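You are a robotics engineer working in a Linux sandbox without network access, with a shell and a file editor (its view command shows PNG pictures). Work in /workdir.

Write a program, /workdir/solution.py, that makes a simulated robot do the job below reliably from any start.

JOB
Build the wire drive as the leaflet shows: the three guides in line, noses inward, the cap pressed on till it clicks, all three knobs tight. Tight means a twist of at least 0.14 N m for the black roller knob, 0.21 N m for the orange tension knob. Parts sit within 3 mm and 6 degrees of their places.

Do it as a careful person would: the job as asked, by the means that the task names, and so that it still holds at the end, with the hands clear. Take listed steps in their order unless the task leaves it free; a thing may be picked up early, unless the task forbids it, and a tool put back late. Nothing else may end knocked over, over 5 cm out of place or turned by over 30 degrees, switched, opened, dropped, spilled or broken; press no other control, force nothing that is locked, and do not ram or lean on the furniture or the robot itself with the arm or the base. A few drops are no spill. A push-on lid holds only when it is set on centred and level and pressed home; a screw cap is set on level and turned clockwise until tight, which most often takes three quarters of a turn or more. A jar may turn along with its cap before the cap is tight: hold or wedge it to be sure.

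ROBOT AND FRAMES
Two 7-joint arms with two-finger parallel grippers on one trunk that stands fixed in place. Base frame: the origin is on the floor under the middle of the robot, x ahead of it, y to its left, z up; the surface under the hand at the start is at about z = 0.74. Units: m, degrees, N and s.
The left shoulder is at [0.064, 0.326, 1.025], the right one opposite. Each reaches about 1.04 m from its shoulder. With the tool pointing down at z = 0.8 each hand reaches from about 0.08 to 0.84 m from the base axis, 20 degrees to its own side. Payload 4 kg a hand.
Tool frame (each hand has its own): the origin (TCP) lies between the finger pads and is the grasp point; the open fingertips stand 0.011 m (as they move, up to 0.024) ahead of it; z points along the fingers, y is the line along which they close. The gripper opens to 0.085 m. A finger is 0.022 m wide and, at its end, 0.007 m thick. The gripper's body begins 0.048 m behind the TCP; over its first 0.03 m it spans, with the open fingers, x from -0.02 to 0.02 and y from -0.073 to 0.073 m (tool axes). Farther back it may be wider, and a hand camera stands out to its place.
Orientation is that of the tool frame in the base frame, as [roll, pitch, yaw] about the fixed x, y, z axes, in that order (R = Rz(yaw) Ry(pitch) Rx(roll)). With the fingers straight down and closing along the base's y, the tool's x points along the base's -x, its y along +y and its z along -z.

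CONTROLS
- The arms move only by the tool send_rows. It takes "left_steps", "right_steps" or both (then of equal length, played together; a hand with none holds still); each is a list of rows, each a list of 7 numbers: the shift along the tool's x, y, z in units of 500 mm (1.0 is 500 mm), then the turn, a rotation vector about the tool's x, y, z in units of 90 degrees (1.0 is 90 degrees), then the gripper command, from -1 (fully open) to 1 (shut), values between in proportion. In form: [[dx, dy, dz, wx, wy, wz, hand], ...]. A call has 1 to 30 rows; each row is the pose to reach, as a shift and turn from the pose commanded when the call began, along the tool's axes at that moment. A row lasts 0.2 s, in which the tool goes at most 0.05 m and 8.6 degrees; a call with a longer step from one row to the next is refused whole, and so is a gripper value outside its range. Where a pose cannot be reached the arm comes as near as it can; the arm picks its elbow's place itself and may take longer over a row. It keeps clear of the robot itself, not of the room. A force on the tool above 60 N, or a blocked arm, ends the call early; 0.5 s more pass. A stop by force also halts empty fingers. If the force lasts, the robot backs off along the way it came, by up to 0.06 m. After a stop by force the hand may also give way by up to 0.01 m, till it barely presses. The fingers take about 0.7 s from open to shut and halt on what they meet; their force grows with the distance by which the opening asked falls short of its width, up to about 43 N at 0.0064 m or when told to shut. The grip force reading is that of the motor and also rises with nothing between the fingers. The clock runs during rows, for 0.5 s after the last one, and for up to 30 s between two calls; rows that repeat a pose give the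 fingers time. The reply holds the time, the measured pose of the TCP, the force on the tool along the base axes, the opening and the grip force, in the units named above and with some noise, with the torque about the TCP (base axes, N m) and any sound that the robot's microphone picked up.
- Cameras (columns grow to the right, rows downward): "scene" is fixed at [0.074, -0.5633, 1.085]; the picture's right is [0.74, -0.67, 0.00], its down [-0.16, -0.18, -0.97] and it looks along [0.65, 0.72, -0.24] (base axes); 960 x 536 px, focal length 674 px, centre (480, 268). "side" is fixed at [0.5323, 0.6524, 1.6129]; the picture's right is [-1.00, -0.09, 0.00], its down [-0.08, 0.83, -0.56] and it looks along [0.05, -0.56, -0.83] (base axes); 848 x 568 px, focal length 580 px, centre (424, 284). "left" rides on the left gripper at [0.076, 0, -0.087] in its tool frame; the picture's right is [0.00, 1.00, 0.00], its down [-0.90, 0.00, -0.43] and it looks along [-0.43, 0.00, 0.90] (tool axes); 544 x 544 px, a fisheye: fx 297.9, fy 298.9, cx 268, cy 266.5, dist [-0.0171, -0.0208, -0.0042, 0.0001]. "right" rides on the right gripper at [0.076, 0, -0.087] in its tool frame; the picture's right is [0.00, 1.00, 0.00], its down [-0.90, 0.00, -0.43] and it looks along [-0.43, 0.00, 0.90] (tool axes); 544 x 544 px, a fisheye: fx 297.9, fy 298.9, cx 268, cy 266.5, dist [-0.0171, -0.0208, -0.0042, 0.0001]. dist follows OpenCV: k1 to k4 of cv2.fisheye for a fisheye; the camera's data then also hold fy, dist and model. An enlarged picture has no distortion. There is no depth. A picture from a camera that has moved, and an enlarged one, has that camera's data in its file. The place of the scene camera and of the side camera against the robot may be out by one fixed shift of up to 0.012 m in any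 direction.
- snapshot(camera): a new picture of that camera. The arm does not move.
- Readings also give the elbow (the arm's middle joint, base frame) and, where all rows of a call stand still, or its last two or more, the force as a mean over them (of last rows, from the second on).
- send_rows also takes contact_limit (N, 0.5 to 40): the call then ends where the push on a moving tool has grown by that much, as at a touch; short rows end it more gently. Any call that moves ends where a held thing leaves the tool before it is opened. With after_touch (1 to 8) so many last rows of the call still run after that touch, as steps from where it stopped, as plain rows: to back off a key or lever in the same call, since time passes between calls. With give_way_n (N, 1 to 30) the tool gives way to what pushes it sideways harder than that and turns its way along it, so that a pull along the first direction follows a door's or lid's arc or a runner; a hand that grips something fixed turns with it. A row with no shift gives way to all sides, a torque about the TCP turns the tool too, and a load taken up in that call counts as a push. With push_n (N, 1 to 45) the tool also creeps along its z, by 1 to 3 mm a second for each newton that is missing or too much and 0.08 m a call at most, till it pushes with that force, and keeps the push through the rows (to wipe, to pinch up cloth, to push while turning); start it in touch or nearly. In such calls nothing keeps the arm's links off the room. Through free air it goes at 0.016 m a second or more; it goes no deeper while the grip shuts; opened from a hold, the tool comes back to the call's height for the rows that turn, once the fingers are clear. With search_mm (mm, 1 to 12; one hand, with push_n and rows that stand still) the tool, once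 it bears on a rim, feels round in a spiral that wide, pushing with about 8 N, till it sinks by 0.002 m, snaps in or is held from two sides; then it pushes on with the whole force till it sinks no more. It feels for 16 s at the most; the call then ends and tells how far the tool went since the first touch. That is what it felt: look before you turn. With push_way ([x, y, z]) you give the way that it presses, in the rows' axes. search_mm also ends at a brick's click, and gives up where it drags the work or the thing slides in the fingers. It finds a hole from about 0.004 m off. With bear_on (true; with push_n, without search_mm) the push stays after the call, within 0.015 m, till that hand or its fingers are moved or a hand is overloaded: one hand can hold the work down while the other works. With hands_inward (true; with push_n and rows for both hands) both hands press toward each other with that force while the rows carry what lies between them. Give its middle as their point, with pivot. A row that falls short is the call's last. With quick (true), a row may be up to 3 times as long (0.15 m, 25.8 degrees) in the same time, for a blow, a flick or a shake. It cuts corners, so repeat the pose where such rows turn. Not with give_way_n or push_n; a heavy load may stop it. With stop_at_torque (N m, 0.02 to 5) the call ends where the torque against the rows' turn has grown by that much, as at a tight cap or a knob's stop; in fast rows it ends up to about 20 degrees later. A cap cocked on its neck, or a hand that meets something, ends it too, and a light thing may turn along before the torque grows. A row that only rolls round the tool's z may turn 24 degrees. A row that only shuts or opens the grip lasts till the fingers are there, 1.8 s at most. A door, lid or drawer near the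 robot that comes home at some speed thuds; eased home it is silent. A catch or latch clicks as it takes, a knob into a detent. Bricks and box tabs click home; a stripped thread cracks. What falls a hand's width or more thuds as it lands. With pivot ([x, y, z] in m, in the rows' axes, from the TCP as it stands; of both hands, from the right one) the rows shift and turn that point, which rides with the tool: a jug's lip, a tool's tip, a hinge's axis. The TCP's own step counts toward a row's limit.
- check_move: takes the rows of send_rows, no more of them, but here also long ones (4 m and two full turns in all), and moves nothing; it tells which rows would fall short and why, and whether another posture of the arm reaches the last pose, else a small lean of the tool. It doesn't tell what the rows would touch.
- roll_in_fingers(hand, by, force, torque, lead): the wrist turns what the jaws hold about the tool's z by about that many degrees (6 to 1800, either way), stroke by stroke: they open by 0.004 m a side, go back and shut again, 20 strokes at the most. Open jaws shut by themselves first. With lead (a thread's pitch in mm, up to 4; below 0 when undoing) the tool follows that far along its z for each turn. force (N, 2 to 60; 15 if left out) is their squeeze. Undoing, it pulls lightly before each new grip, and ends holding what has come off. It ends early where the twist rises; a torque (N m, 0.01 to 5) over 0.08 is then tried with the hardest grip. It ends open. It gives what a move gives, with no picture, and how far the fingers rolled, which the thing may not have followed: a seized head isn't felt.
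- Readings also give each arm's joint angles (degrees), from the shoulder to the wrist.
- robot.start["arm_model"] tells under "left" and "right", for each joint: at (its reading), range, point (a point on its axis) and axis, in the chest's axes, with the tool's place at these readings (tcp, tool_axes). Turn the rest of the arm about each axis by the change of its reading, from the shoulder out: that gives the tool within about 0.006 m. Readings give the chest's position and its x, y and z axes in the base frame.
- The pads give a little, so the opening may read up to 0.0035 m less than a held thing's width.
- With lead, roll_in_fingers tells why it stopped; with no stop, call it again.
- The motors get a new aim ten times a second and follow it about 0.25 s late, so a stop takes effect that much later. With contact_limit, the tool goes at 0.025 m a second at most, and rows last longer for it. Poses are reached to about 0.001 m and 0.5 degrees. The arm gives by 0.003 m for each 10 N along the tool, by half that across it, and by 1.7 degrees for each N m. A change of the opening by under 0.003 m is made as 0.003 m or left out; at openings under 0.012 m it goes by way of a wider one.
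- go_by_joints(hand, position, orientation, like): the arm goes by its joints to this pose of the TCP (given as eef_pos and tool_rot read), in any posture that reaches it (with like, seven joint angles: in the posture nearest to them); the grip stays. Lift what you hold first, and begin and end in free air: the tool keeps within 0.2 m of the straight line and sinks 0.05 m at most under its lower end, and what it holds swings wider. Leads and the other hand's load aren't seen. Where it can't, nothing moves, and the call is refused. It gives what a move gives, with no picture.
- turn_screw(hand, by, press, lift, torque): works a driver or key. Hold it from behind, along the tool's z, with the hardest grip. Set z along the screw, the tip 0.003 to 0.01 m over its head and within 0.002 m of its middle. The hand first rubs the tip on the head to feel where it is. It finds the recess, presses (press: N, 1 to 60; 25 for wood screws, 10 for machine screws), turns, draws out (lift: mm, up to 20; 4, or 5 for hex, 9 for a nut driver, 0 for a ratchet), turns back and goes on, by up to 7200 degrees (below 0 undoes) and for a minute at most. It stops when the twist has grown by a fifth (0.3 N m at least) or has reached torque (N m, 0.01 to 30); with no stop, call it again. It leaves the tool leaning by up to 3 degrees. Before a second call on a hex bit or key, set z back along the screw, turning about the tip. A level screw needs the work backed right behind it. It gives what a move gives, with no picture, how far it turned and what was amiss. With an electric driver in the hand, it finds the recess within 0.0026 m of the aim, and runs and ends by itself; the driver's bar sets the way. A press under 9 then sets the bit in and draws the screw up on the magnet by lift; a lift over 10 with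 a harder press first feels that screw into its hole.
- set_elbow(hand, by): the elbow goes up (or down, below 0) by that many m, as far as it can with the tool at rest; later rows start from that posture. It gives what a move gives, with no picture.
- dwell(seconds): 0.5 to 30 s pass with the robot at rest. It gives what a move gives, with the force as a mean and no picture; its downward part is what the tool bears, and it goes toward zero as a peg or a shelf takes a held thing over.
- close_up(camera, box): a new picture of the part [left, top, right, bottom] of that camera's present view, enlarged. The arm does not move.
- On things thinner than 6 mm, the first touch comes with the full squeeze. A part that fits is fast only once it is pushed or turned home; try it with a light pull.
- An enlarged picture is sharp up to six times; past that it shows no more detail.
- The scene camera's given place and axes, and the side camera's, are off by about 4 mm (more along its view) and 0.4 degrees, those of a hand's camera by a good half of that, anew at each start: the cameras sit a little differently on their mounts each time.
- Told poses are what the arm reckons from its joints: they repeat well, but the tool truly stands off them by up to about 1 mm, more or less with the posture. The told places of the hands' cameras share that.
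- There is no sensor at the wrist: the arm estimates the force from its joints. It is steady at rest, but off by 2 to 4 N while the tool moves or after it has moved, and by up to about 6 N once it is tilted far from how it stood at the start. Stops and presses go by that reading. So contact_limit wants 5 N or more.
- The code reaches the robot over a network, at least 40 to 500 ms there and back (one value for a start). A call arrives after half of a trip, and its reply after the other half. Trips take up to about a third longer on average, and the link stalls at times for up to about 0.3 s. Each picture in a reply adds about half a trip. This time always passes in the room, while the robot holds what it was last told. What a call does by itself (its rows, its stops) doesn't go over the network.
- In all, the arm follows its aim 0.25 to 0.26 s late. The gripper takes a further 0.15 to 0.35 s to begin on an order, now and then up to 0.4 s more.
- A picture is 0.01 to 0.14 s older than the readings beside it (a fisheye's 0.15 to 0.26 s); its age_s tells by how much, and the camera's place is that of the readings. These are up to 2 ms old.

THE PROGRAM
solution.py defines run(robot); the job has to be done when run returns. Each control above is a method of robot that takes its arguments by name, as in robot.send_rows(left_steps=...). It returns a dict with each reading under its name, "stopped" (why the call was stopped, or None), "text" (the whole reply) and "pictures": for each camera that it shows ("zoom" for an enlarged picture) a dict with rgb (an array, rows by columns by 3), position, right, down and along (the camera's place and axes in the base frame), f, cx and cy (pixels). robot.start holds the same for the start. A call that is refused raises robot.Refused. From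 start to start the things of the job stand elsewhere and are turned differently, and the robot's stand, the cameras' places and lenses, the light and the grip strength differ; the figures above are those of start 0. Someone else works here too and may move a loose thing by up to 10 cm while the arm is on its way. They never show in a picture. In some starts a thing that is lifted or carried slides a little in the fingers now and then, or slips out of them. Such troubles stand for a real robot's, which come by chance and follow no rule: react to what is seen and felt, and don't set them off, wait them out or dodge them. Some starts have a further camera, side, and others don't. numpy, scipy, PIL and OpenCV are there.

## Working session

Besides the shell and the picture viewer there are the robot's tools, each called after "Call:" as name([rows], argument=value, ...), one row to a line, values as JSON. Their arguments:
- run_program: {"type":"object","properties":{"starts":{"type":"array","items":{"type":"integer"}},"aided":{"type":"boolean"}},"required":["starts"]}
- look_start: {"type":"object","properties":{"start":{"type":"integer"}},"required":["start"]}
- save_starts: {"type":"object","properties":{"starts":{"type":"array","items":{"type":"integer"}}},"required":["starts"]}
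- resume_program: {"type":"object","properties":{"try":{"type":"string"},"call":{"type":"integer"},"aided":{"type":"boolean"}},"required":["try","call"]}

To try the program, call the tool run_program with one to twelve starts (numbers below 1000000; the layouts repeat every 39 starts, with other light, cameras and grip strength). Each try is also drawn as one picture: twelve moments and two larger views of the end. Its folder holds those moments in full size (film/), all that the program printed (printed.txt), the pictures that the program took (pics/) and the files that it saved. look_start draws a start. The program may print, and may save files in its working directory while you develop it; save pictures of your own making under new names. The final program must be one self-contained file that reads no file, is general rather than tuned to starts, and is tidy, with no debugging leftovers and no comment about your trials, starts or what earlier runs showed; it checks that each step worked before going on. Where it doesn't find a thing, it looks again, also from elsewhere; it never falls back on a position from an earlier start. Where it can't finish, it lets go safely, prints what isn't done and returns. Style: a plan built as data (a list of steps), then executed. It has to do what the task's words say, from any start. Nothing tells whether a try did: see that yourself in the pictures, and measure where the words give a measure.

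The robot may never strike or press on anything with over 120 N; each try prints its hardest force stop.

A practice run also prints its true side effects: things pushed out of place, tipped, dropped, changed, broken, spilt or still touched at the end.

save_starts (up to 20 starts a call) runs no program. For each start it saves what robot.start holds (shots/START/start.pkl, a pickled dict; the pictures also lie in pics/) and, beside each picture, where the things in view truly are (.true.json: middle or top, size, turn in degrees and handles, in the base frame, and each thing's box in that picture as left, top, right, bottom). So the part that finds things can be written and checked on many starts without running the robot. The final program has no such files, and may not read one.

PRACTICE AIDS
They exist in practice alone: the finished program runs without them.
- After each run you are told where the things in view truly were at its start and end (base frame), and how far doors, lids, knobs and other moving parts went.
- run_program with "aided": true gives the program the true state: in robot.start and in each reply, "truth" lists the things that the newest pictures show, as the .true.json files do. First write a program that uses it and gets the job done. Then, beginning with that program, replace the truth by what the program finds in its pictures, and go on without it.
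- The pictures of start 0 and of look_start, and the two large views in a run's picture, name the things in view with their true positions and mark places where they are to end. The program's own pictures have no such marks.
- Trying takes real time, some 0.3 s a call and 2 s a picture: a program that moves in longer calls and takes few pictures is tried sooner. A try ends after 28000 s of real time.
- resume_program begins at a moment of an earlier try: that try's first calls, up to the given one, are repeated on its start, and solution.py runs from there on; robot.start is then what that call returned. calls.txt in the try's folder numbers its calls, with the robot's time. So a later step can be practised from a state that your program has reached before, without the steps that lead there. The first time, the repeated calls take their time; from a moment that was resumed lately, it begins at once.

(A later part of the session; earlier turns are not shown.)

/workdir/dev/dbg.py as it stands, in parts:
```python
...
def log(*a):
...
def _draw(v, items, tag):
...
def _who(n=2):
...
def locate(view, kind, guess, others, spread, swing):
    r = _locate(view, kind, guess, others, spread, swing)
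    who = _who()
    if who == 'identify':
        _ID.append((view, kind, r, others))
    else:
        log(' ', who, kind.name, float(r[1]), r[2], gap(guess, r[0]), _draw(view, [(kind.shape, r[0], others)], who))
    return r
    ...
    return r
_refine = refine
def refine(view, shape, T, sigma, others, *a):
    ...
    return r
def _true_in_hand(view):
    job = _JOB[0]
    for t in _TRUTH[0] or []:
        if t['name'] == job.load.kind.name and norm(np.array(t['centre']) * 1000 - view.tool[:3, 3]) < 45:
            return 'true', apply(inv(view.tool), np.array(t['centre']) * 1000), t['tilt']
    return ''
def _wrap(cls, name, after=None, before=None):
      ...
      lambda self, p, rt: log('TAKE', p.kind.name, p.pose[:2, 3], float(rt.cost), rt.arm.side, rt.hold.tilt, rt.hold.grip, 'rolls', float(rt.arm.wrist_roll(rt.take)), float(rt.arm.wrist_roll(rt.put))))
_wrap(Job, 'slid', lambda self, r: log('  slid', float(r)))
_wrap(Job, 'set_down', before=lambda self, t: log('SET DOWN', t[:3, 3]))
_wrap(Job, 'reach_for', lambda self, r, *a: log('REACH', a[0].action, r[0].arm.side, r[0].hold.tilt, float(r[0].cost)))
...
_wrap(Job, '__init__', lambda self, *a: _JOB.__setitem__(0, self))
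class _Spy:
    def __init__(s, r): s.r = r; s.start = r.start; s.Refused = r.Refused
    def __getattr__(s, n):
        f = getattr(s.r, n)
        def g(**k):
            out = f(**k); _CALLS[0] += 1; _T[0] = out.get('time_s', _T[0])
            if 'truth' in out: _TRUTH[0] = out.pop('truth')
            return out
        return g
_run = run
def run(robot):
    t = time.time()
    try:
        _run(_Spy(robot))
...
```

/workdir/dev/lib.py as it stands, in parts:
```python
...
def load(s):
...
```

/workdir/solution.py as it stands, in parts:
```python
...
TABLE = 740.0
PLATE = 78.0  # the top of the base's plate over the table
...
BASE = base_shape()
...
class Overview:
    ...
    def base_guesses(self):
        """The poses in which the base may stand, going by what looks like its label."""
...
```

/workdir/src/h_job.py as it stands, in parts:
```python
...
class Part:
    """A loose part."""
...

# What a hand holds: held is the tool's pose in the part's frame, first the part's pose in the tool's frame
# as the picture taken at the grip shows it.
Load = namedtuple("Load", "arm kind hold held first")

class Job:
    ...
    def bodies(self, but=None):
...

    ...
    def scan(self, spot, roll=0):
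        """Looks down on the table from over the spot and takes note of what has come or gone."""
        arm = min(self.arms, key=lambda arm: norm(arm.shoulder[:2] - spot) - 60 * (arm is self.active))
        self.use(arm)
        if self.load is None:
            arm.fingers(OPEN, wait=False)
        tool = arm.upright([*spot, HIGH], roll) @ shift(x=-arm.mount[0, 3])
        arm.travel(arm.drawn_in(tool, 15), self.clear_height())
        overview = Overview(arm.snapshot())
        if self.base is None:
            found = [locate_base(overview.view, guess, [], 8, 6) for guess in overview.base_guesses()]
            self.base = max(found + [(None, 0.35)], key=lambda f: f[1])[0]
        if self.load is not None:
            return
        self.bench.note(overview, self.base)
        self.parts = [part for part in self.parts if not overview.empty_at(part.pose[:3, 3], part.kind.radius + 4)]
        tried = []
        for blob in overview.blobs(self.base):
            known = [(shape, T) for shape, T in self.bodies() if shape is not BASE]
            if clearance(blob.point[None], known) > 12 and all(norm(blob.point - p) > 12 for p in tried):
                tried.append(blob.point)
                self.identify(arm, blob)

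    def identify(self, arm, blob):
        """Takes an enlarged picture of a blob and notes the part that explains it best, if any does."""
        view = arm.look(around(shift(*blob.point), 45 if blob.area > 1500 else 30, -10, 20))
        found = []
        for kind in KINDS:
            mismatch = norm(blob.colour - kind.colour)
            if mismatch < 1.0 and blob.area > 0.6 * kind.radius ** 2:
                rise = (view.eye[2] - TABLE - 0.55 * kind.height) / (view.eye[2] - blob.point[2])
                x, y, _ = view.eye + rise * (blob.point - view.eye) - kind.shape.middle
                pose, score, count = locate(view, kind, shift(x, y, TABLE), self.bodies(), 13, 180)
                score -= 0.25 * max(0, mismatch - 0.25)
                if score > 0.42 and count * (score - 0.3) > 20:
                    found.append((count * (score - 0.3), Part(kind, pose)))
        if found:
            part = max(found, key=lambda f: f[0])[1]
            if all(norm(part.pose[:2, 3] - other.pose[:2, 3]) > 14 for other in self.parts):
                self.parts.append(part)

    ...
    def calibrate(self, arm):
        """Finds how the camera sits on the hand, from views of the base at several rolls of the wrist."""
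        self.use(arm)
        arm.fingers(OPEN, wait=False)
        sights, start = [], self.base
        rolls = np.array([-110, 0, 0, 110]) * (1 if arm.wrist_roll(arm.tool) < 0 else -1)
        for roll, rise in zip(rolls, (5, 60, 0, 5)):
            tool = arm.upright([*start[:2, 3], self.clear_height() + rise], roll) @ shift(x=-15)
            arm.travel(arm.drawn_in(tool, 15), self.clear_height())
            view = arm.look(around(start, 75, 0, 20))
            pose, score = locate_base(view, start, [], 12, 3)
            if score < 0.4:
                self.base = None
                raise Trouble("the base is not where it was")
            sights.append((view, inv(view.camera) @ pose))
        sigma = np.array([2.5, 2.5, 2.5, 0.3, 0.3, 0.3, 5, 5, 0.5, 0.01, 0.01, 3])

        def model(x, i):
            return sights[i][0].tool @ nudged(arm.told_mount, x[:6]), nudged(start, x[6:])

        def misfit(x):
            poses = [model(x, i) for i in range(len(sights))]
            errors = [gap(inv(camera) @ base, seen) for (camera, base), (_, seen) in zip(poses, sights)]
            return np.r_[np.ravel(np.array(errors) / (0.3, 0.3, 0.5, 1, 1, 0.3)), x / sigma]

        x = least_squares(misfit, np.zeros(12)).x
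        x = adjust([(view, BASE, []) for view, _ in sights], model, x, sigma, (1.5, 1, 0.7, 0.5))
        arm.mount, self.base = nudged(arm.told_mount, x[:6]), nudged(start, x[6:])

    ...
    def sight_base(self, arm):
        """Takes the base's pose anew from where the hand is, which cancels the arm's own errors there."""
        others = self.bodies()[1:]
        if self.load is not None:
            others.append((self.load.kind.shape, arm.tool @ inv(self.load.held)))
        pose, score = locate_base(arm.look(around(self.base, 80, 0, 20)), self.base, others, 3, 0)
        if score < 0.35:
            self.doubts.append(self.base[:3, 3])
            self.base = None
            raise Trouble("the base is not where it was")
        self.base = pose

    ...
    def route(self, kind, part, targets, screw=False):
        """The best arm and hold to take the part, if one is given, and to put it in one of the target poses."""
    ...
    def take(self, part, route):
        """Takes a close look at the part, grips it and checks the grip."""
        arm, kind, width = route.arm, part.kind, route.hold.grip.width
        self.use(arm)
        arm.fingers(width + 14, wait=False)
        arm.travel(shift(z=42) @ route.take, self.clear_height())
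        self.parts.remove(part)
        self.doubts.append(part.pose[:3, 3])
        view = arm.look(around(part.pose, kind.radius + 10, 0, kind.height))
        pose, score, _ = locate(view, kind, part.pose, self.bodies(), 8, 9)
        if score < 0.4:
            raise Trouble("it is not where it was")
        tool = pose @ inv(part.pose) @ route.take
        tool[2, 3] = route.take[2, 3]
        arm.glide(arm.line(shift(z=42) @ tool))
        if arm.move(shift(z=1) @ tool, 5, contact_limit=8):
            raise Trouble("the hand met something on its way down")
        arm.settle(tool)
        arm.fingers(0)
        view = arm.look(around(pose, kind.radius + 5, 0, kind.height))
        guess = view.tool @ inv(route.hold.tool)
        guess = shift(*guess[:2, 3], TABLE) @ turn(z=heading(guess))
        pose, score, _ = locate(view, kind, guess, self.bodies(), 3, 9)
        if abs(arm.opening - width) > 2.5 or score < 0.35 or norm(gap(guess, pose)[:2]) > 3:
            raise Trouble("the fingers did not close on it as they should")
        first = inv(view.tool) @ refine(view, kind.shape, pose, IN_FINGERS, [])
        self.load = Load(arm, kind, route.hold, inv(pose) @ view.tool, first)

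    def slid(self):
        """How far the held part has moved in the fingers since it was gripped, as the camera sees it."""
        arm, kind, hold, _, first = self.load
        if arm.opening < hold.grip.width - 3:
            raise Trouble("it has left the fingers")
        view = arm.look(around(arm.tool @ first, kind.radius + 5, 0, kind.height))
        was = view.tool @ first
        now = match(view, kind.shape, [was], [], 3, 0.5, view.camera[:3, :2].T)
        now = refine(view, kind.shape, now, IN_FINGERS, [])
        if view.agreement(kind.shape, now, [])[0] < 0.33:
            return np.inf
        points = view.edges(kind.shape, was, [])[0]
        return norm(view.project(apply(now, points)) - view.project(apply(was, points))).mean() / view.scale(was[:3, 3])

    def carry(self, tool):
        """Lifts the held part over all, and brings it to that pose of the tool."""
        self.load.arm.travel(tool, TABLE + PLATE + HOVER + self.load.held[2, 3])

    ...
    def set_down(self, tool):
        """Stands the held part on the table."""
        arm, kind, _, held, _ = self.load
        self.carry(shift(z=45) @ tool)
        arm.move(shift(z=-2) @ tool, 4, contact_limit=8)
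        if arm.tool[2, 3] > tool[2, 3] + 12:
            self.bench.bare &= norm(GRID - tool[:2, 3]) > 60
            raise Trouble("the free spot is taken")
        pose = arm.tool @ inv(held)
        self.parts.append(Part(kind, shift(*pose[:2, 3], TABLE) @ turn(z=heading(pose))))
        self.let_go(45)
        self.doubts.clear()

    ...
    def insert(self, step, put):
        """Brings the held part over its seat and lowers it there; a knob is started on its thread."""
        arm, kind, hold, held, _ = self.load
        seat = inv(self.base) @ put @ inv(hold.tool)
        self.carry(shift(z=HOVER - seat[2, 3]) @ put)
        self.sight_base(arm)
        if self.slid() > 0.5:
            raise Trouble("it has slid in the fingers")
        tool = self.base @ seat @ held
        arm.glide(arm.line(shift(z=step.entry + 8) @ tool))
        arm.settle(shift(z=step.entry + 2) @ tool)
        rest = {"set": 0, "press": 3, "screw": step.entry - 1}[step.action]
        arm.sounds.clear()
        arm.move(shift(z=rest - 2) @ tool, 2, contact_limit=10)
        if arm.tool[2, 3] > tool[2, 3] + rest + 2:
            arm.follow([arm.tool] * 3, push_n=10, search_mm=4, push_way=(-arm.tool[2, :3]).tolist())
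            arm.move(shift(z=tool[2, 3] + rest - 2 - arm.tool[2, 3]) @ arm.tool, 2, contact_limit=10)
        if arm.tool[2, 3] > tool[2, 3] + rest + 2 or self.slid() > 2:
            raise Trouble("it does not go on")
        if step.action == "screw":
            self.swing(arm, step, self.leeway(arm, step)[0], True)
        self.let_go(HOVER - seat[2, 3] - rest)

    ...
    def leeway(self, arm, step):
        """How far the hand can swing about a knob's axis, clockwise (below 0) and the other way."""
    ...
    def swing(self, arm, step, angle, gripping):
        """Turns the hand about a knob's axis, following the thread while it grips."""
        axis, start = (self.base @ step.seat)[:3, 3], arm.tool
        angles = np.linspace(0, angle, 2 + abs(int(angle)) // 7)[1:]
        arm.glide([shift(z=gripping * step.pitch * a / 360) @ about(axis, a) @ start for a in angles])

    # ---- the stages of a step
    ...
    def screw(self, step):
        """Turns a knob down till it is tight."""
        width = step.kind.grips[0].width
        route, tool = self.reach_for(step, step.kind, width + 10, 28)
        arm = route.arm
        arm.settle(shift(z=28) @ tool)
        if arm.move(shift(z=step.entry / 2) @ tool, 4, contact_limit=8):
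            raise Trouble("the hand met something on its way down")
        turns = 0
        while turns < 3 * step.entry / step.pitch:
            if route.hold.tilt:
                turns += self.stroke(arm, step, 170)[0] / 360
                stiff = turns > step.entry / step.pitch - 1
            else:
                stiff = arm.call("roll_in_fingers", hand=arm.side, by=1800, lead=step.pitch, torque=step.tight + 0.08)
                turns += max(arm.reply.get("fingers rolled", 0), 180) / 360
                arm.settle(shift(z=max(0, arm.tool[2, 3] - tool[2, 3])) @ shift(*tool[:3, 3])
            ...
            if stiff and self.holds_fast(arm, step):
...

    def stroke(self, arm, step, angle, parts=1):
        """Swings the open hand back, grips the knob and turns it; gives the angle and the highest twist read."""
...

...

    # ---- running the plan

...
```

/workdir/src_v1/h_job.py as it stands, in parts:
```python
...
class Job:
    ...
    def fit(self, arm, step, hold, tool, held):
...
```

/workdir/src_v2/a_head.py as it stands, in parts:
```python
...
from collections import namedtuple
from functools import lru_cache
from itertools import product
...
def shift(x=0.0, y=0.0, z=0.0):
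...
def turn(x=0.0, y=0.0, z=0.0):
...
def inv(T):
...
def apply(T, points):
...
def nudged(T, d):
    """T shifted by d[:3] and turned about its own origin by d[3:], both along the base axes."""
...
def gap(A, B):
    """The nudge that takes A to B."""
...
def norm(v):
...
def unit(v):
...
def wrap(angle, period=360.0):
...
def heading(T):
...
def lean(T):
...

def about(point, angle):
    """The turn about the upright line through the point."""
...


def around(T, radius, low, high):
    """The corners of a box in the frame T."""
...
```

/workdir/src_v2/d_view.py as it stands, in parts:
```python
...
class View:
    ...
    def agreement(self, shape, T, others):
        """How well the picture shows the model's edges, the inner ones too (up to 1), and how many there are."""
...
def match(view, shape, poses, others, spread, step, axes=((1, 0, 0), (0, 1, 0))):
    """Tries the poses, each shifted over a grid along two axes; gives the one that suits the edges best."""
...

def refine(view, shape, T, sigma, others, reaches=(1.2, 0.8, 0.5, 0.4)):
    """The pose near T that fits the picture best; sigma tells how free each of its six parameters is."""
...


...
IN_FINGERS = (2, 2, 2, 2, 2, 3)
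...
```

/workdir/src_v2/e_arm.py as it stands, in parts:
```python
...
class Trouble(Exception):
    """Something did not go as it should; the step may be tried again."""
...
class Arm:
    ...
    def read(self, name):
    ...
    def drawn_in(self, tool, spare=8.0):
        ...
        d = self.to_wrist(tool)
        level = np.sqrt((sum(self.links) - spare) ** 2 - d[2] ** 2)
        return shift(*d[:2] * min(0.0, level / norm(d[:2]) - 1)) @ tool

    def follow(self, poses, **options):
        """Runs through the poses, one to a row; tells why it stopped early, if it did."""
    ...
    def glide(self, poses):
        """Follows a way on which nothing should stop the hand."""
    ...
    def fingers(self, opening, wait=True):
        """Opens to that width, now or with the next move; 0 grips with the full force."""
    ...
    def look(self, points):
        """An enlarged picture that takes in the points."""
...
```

View /tmp/a.png

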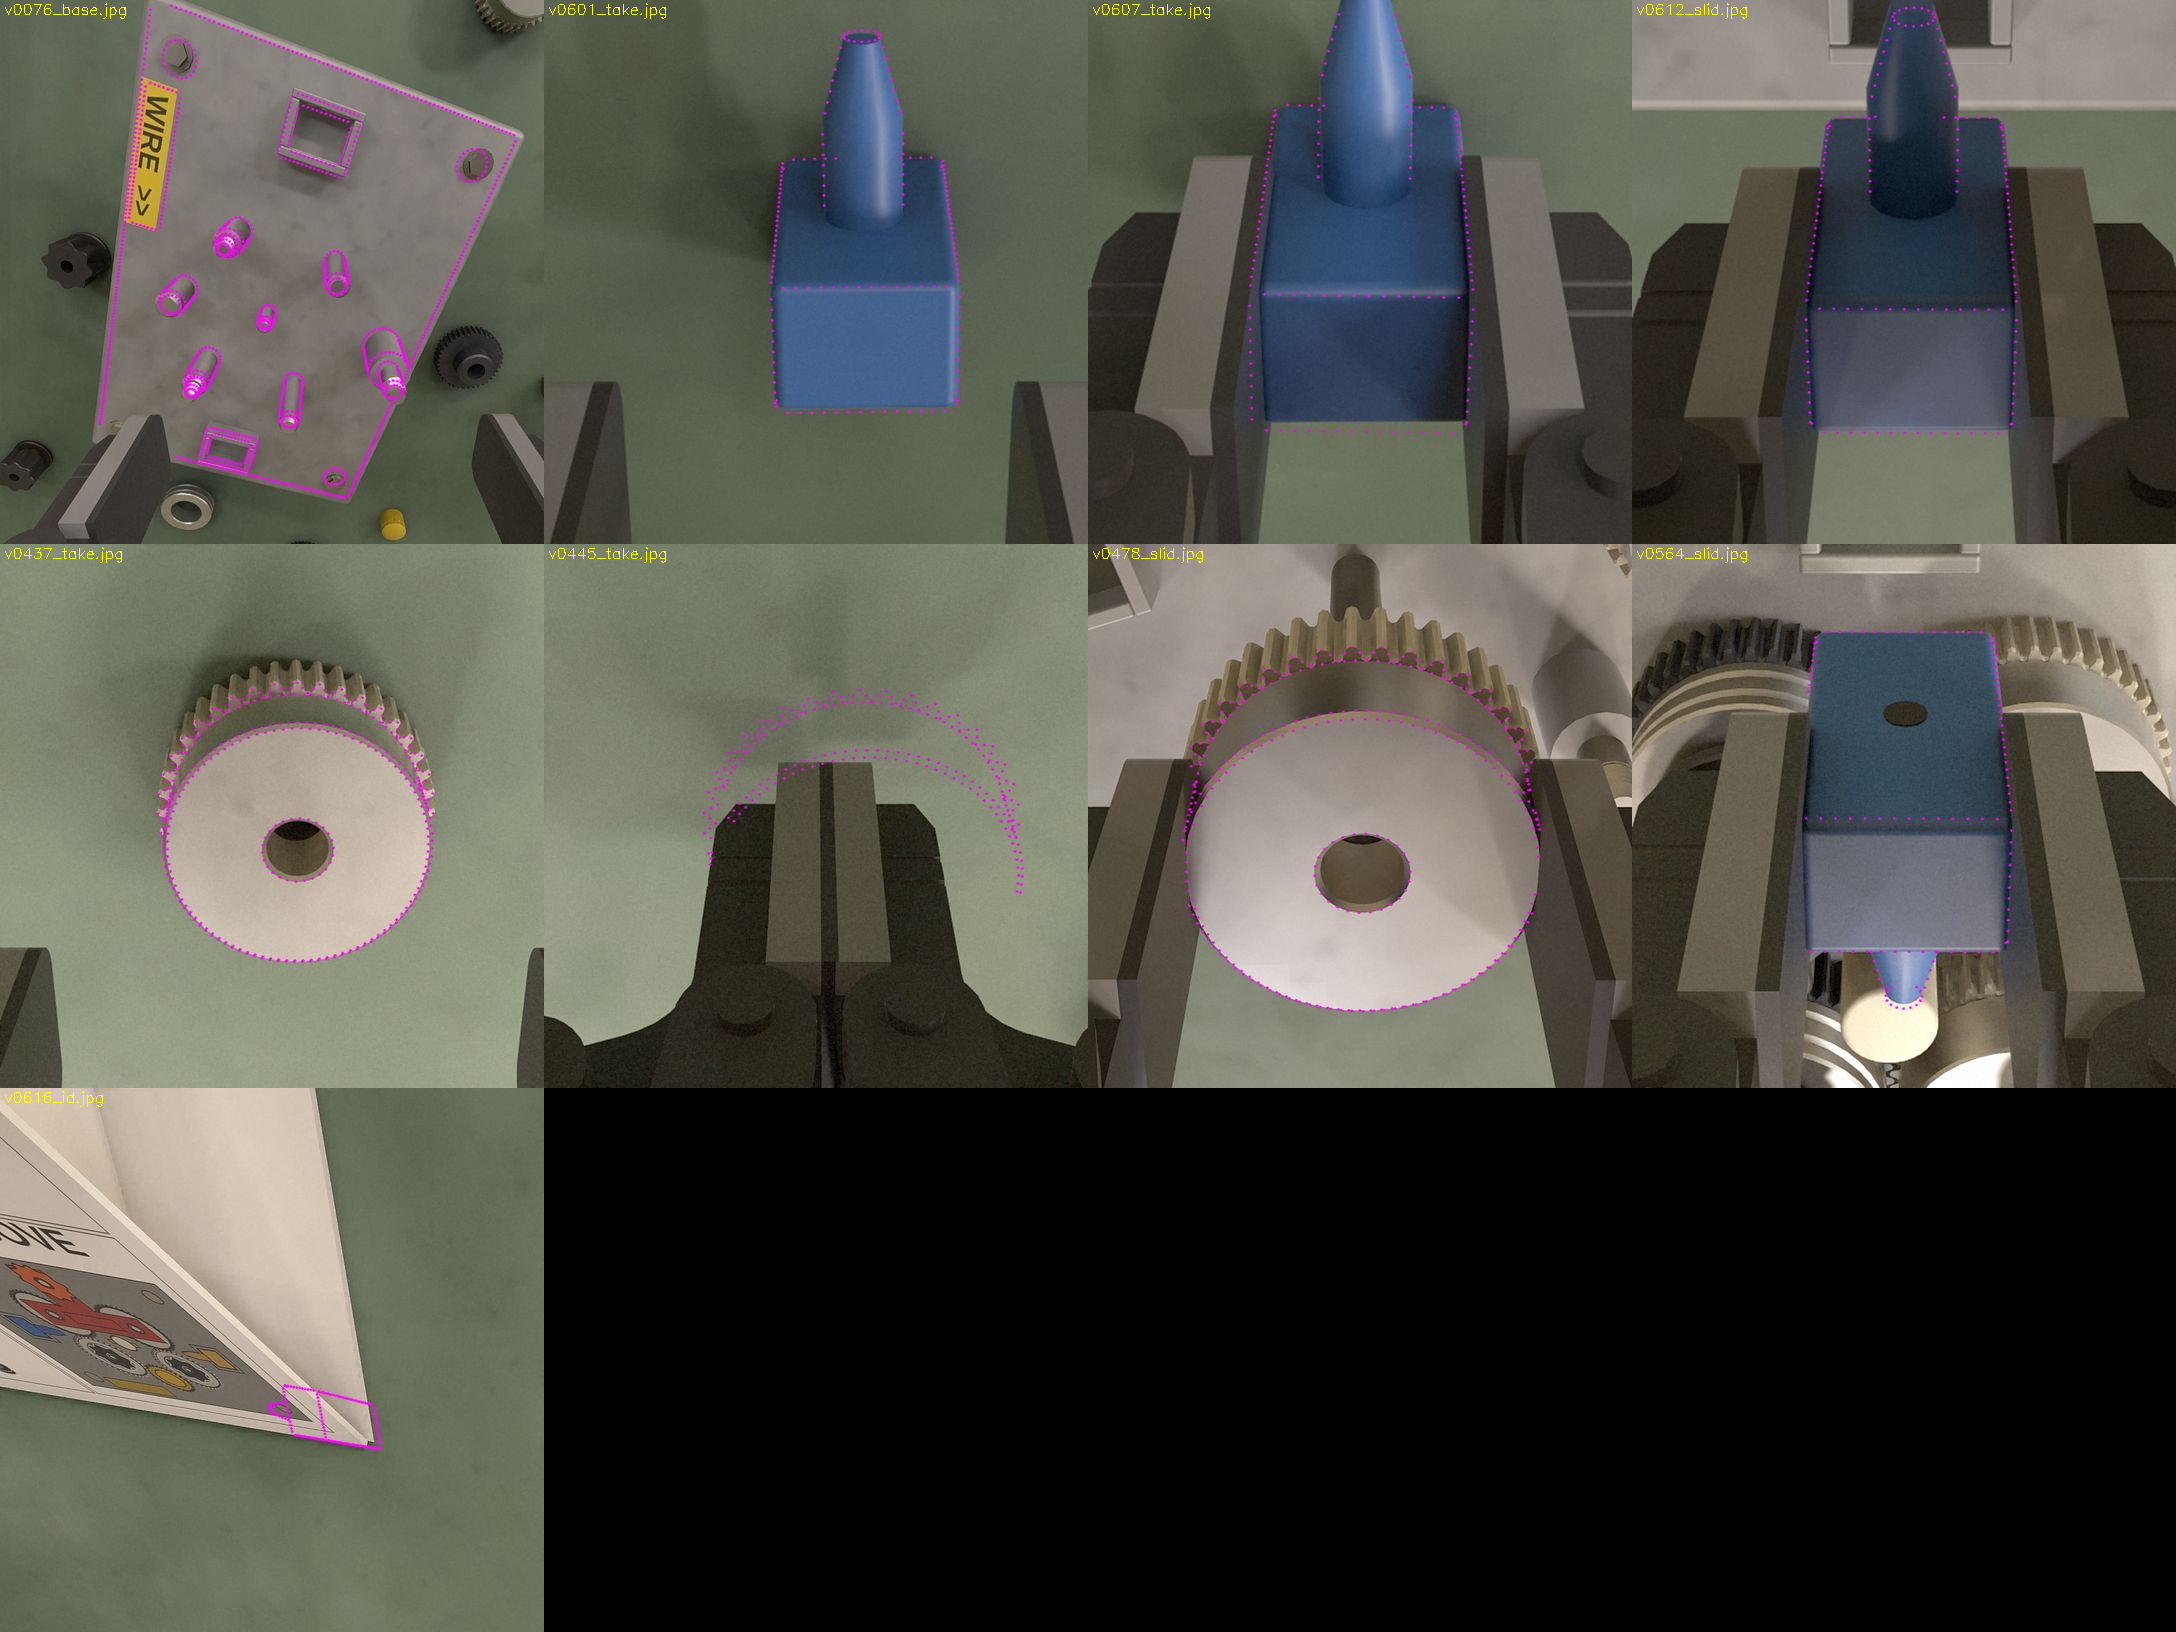

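```bash
cd /workdir && python3 - <<'EOF'
import re
p='src/d_view.py'; s=open(p).read()
a=s.index('def refine(')
s=s[:a]+'''Fit = namedtuple("Fit", "pose score count")

FLAT = (3, 3, 0.01, 0.01, 0.01, 3)  # how free a thing is that rests on a level surface


def refine(view, shape, T, sigma, others, reaches=(1.2, 0.8, 0.5, 0.4), depth=3.0):
    """The pose near T that fits the picture best. Sigma tells how free each of its six parameters is, and
    depth how far the camera's place may be out along the line of sight."""
    view, camera = copy(view), view.camera
    sight = unit(apply(T, shape.middle) - view.eye)

    def model(x, _):
        return shift(*-x[6] * sight) @ camera, nudged(T, x[:6])

    view.camera, T = model(adjust([(view, shape, others)], model, np.zeros(7), (*sigma, depth), reaches), 0)
    return Fit(T, *view.agreement(shape, T, others))


def nearer_and_farther(view, shape, poses, by):
    """The poses, and the same shifted both ways along the line of sight."""
    return [shift(*way * by * unit(apply(T, shape.middle) - view.eye)) @ T for way in (0, -1, 1) for T in poses]


def locate(view, kind, guess, others, spread, swing):
    """Finds a resting part within the spread and the swing of a guess."""
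    step = 0.6 if kind.folds > 20 else 1.2
    swing = min(swing, 180 / kind.folds) if kind.folds else 0
    n = int(np.radians(swing) * kind.radius / step)
    middle = apply(guess, kind.shape.middle)
    poses = [about(middle, k * swing / (n + 0.5)) @ guess for k in range(-n, n + 1)]
    return refine(view, kind.shape, match(view, kind.shape, poses, others, spread, step), FLAT, others)


def locate_base(view, guess, others, spread, swing):
    if not swing:
        T = match(view, BASE, [guess], others, spread, 0.5)
        return refine(view, BASE, T, (2, 2, 0.01, 0.01, 0.01, 0.3), others, (1.8, 1.2, 0.7, 0.5), 1.0)
    poses = [shift(z=z) @ guess @ turn(z=a) for a in range(-swing, swing + 1) for z in (-4, 0, 4)]
    T = match(view, BASE, poses, others, spread, 1.0)
    return refine(view, BASE, T, (3, 3, 3, 0.4, 0.4, 3), others, (1.8, 1.2, 0.7, 0.5), 0.01)


'''
s=s.replace('''def nearer_and_farther(view, shape, poses, by):
    """The poses, and the same shifted both ways along the line of sight."""
    return [shift(*way * by * unit(apply(T, shape.middle) - view.eye)) @ T for way in (0, -1, 1) for T in poses]


''','')
open(p,'w').write(s)
p='src/a_head.py'; s=open(p).read()
s=s.replace('from functools','from copy import copy\nfrom functools')
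s=s.replace('''def about(point''','''def level(T, z):
    """The pose stood upright at that height."""
    return shift(T[0, 3], T[1, 3], z) @ turn(z=heading(T))


def about(point''')
open(p,'w').write(s)
p='src/e_arm.py'; s=open(p).read()
s=s.replace('''        level = np.sqrt((sum(self.links) - spare) ** 2 - d[2] ** 2)
        return shift(*d[:2] * min(0.0, level / norm(d[:2]) - 1)) @ tool''','''        radius = np.sqrt((sum(self.links) - spare) ** 2 - d[2] ** 2)
        return shift(*d[:2] * min(0.0, radius / norm(d[:2]) - 1)) @ tool''')
open(p,'w').write(s)

p='src/h_job.py'; s=open(p).read()
s=s.replace('''            found = [locate_base(overview.view, guess, [], 8, 6) for guess in overview.base_guesses()]
            self.base = max(found + [(None, 0.35)], key=lambda f: f[1])[0]
''','''            for fit in (locate_base(overview.view, guess, [], 8, 6) for guess in overview.base_guesses()):
                if fit.score > 0.35:
                    self.base = level(fit.pose, TABLE + PLATE)
''')
s=s.replace("if score > 0.42 and count * (score - 0.3) > 20:","if score > (0.42 if kind.folds > 20 else 0.58):")
s=s.replace('''            pose, score = locate_base(view, start, [], 12, 3)
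            if score < 0.4:''','''            pose, score, _ = locate_base(view, start, [], 12, 3)
            if score < 0.35:''')
s=s.replace("pose, score = locate_base(arm.look(","pose, score, _ = locate_base(arm.look(")
s=s.replace('''        guess = view.tool @ inv(route.hold.tool)
        guess = shift(*guess[:2, 3], TABLE) @ turn(z=heading(guess))
''','''        guess = level(view.tool @ inv(route.hold.tool), TABLE)
''')
s=s.replace('''        first = inv(view.tool) @ refine(view, kind.shape, pose, IN_FINGERS, [])
        self.load = Load(arm, kind, route.hold, inv(pose) @ view.tool, first)
''','''        self.load = Load(arm, kind, route.hold, inv(pose) @ view.tool)
''')
a=s.index('    def slid(self)'); b=s.index('    def carry(')
s=s[:a]+'''    def check_hold(self):
        """Looks how the part sits in the fingers; allows for it having slid along them."""
        arm, kind, hold, held = self.load
        if arm.opening < hold.grip.width - 3:
            raise Trouble("it has left the fingers")
        was = arm.tool @ inv(held)
        view = arm.look(around(was, kind.radius + 5, 0, kind.height))
        was = view.tool @ inv(held)
        turns = np.linspace(-0.4, 0.4, 5) * 360 / kind.folds if kind.folds > 2 else [0]
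        now = match(view, kind.shape, [was @ turn(z=a) for a in turns], [], 7, 0.5, ((0, 0, 1), view.tool[:3, 1] / 4))
        now, score, _ = refine(view, kind.shape, now, (0.3, 0.3, 3, 1.5, 1.5, 3), [])
        slide = gap(was, now)
        if score < 0.33 or lean(now) > 4 or abs(slide[2]) > (1.5 if hold.tilt else 6.5):
            raise Trouble("it has slid in the fingers")
        if abs(slide[2]) > 1:
            self.load = self.load._replace(held=shift(z=-slide[2]) @ held)

'''+s[b:]
s=s.replace('arm, kind, _, held, _ = self.load','arm, kind, _, held = self.load')
s=s.replace('''        pose = arm.tool @ inv(held)
        self.parts.append(Part(kind, shift(*pose[:2, 3], TABLE) @ turn(z=heading(pose))))
''','''        self.parts.append(Part(kind, level(arm.tool @ inv(held), TABLE)))
''')
s=s.replace('arm, kind, hold, held, _ = self.load\n        seat =','arm, kind, hold, _ = self.load\n        seat =')
s=s.replace('''        if self.slid() > 0.5:
            raise Trouble("it has slid in the fingers")
        tool = self.base @ seat @ held
''','''        self.check_hold()
        tool = self.base @ seat @ self.load.held
''')
s=s.replace('''        if arm.tool[2, 3] > tool[2, 3] + rest + 2 or self.slid() > 2:
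            raise''','''        self.check_hold()
        if (arm.tool @ inv(self.load.held))[2, 3] > (self.base @ seat)[2, 3] + rest + 2.5:
            raise''')
s=s.replace('''# What a hand holds: held is the tool's pose in the part's frame, first the part's pose in the tool's frame
# as the picture taken at the grip shows it.
Load = namedtuple("Load", "arm kind hold held first")''','''Load = namedtuple("Load", "arm kind hold held")  # held: the tool's pose in the part's frame, as seen''')
a=s.index('    def stroke('); b=s.index('    # ---- running the plan')
s=s[:a]+'''    def stroke(self, arm, step, angle):
        """Swings the open hand back, grips the knob and turns it; gives the angle and whether the twist rose."""
        ahead, back = self.leeway(arm, step)
        angle = min(angle, back - ahead)
        if angle > -ahead:
            self.swing(arm, step, angle + ahead, False)
        arm.fingers(0)
        stiff = self.swing(arm, step, -angle, True)
        arm.fingers(step.kind.grips[0].width + 8)
        return angle, stiff

    def holds_fast(self, arm, step):
        """Whether the knob takes well over its twist, or else stays as it is while the hardest grip slips on it."""
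        kind, seat = step.kind, self.base @ step.seat

        def sight():
            view = arm.look(around(seat, kind.radius + 6, 0, kind.height))
            return locate(view, kind, seat, self.bodies(but=step), 6, 180).pose

        before = sight()
        _, stiff = self.stroke(arm, step, 540 / kind.folds)
        after = sight()
        followed = abs(wrap(heading(after) - heading(before), 360 / kind.folds)) > 6
        return (stiff or not followed) and norm(gap(seat, after)[:2]) < 3

'''+s[b:]
s=s.replace('''        angles = np.linspace(0, angle, 2 + abs(int(angle)) // 7)[1:]
        arm.glide([shift(z=gripping * step.pitch * a / 360) @ about(axis, a) @ start for a in angles])
''','''        angles = np.linspace(0, angle, 31 if gripping else 2 + abs(int(angle)) // 7)[1:]
        poses = [shift(z=gripping * step.pitch * a / 360) @ about(axis, a) @ start for a in angles]
        return arm.follow(poses, stop_at_torque=step.tight + 0.16) if gripping else arm.glide(poses)
''')
s=s.replace('''                turns += self.stroke(arm, step, 170)[0] / 360
                stiff = turns > step.entry / step.pitch - 1
''','''                angle, stiff = self.stroke(arm, step, 170)
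                turns += angle / 360
                stiff = stiff or turns > step.entry / step.pitch - 1
''')
open(p,'w').write(s)

p='dev/dbg.py'; s=open(p).read()
a=s.index('_refine = refine'); b=s.index('def _true_in_hand')
s=s[:a]+'''_adjust = adjust
_X = [None]
def adjust(*a):
    _X[0] = _adjust(*a); return _X[0]
_refine = refine
def refine(view, shape, T, sigma, others, *a):
    r = _refine(view, shape, T, sigma, others, *a)
    if _who() == 'check_hold':
        job = _JOB[0]
        log('  hold-fit', gap(inv(job.load.held), inv(view.tool) @ r.pose), 'depth', float(_X[0][6]), float(r.score), job.load.arm.opening, _draw(view, [(shape, r.pose, others)], 'hold'), _true_in_hand(view))
    return r
'''+s[b:]
s=s.replace("r[2], gap(guess, r[0]), _draw","r[2], gap(guess, r[0]), 'depth', float(_X[0][6]), _draw")
s=s.replace("_wrap(Job, 'slid', lambda self, r: log('  slid', float(r)))\n","")
s=s.replace("""            if 'truth' in out: _TRUTH[0] = out.pop('truth')
""","""            if 'truth' in out: _TRUTH[0] = out.pop('truth')
            if 'left the tool' in str(out.get('stopped')) and _JOB[0].load:
                _LOST[:] = [_JOB[0].load.kind.name, 2]; log('LOST', _LOST[0], _JOB[0].load.arm.tool[:3, 3], len(k.get('left_steps') or k.get('right_steps') or []), 'base', _JOB[0].base[:2, 3])
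            if n == 'snapshot' and _LOST[1] > 0:
                _LOST[1] -= 1
                log('FELL', [(t['name'], np.array(t['centre']) * 1000, t['tilt']) for t in _TRUTH[0] or [] if t['name'] == _LOST[0]])
""")
s=s.replace("class _Spy:","_LOST = ['', 0]\nclass _Spy:")
open(p,'w').write(s)
EOF
./build.sh dev/dbg.py && grep -n "IN_FINGERS\|\.first\|slid()" solution.py
```

```text
(no output)
```

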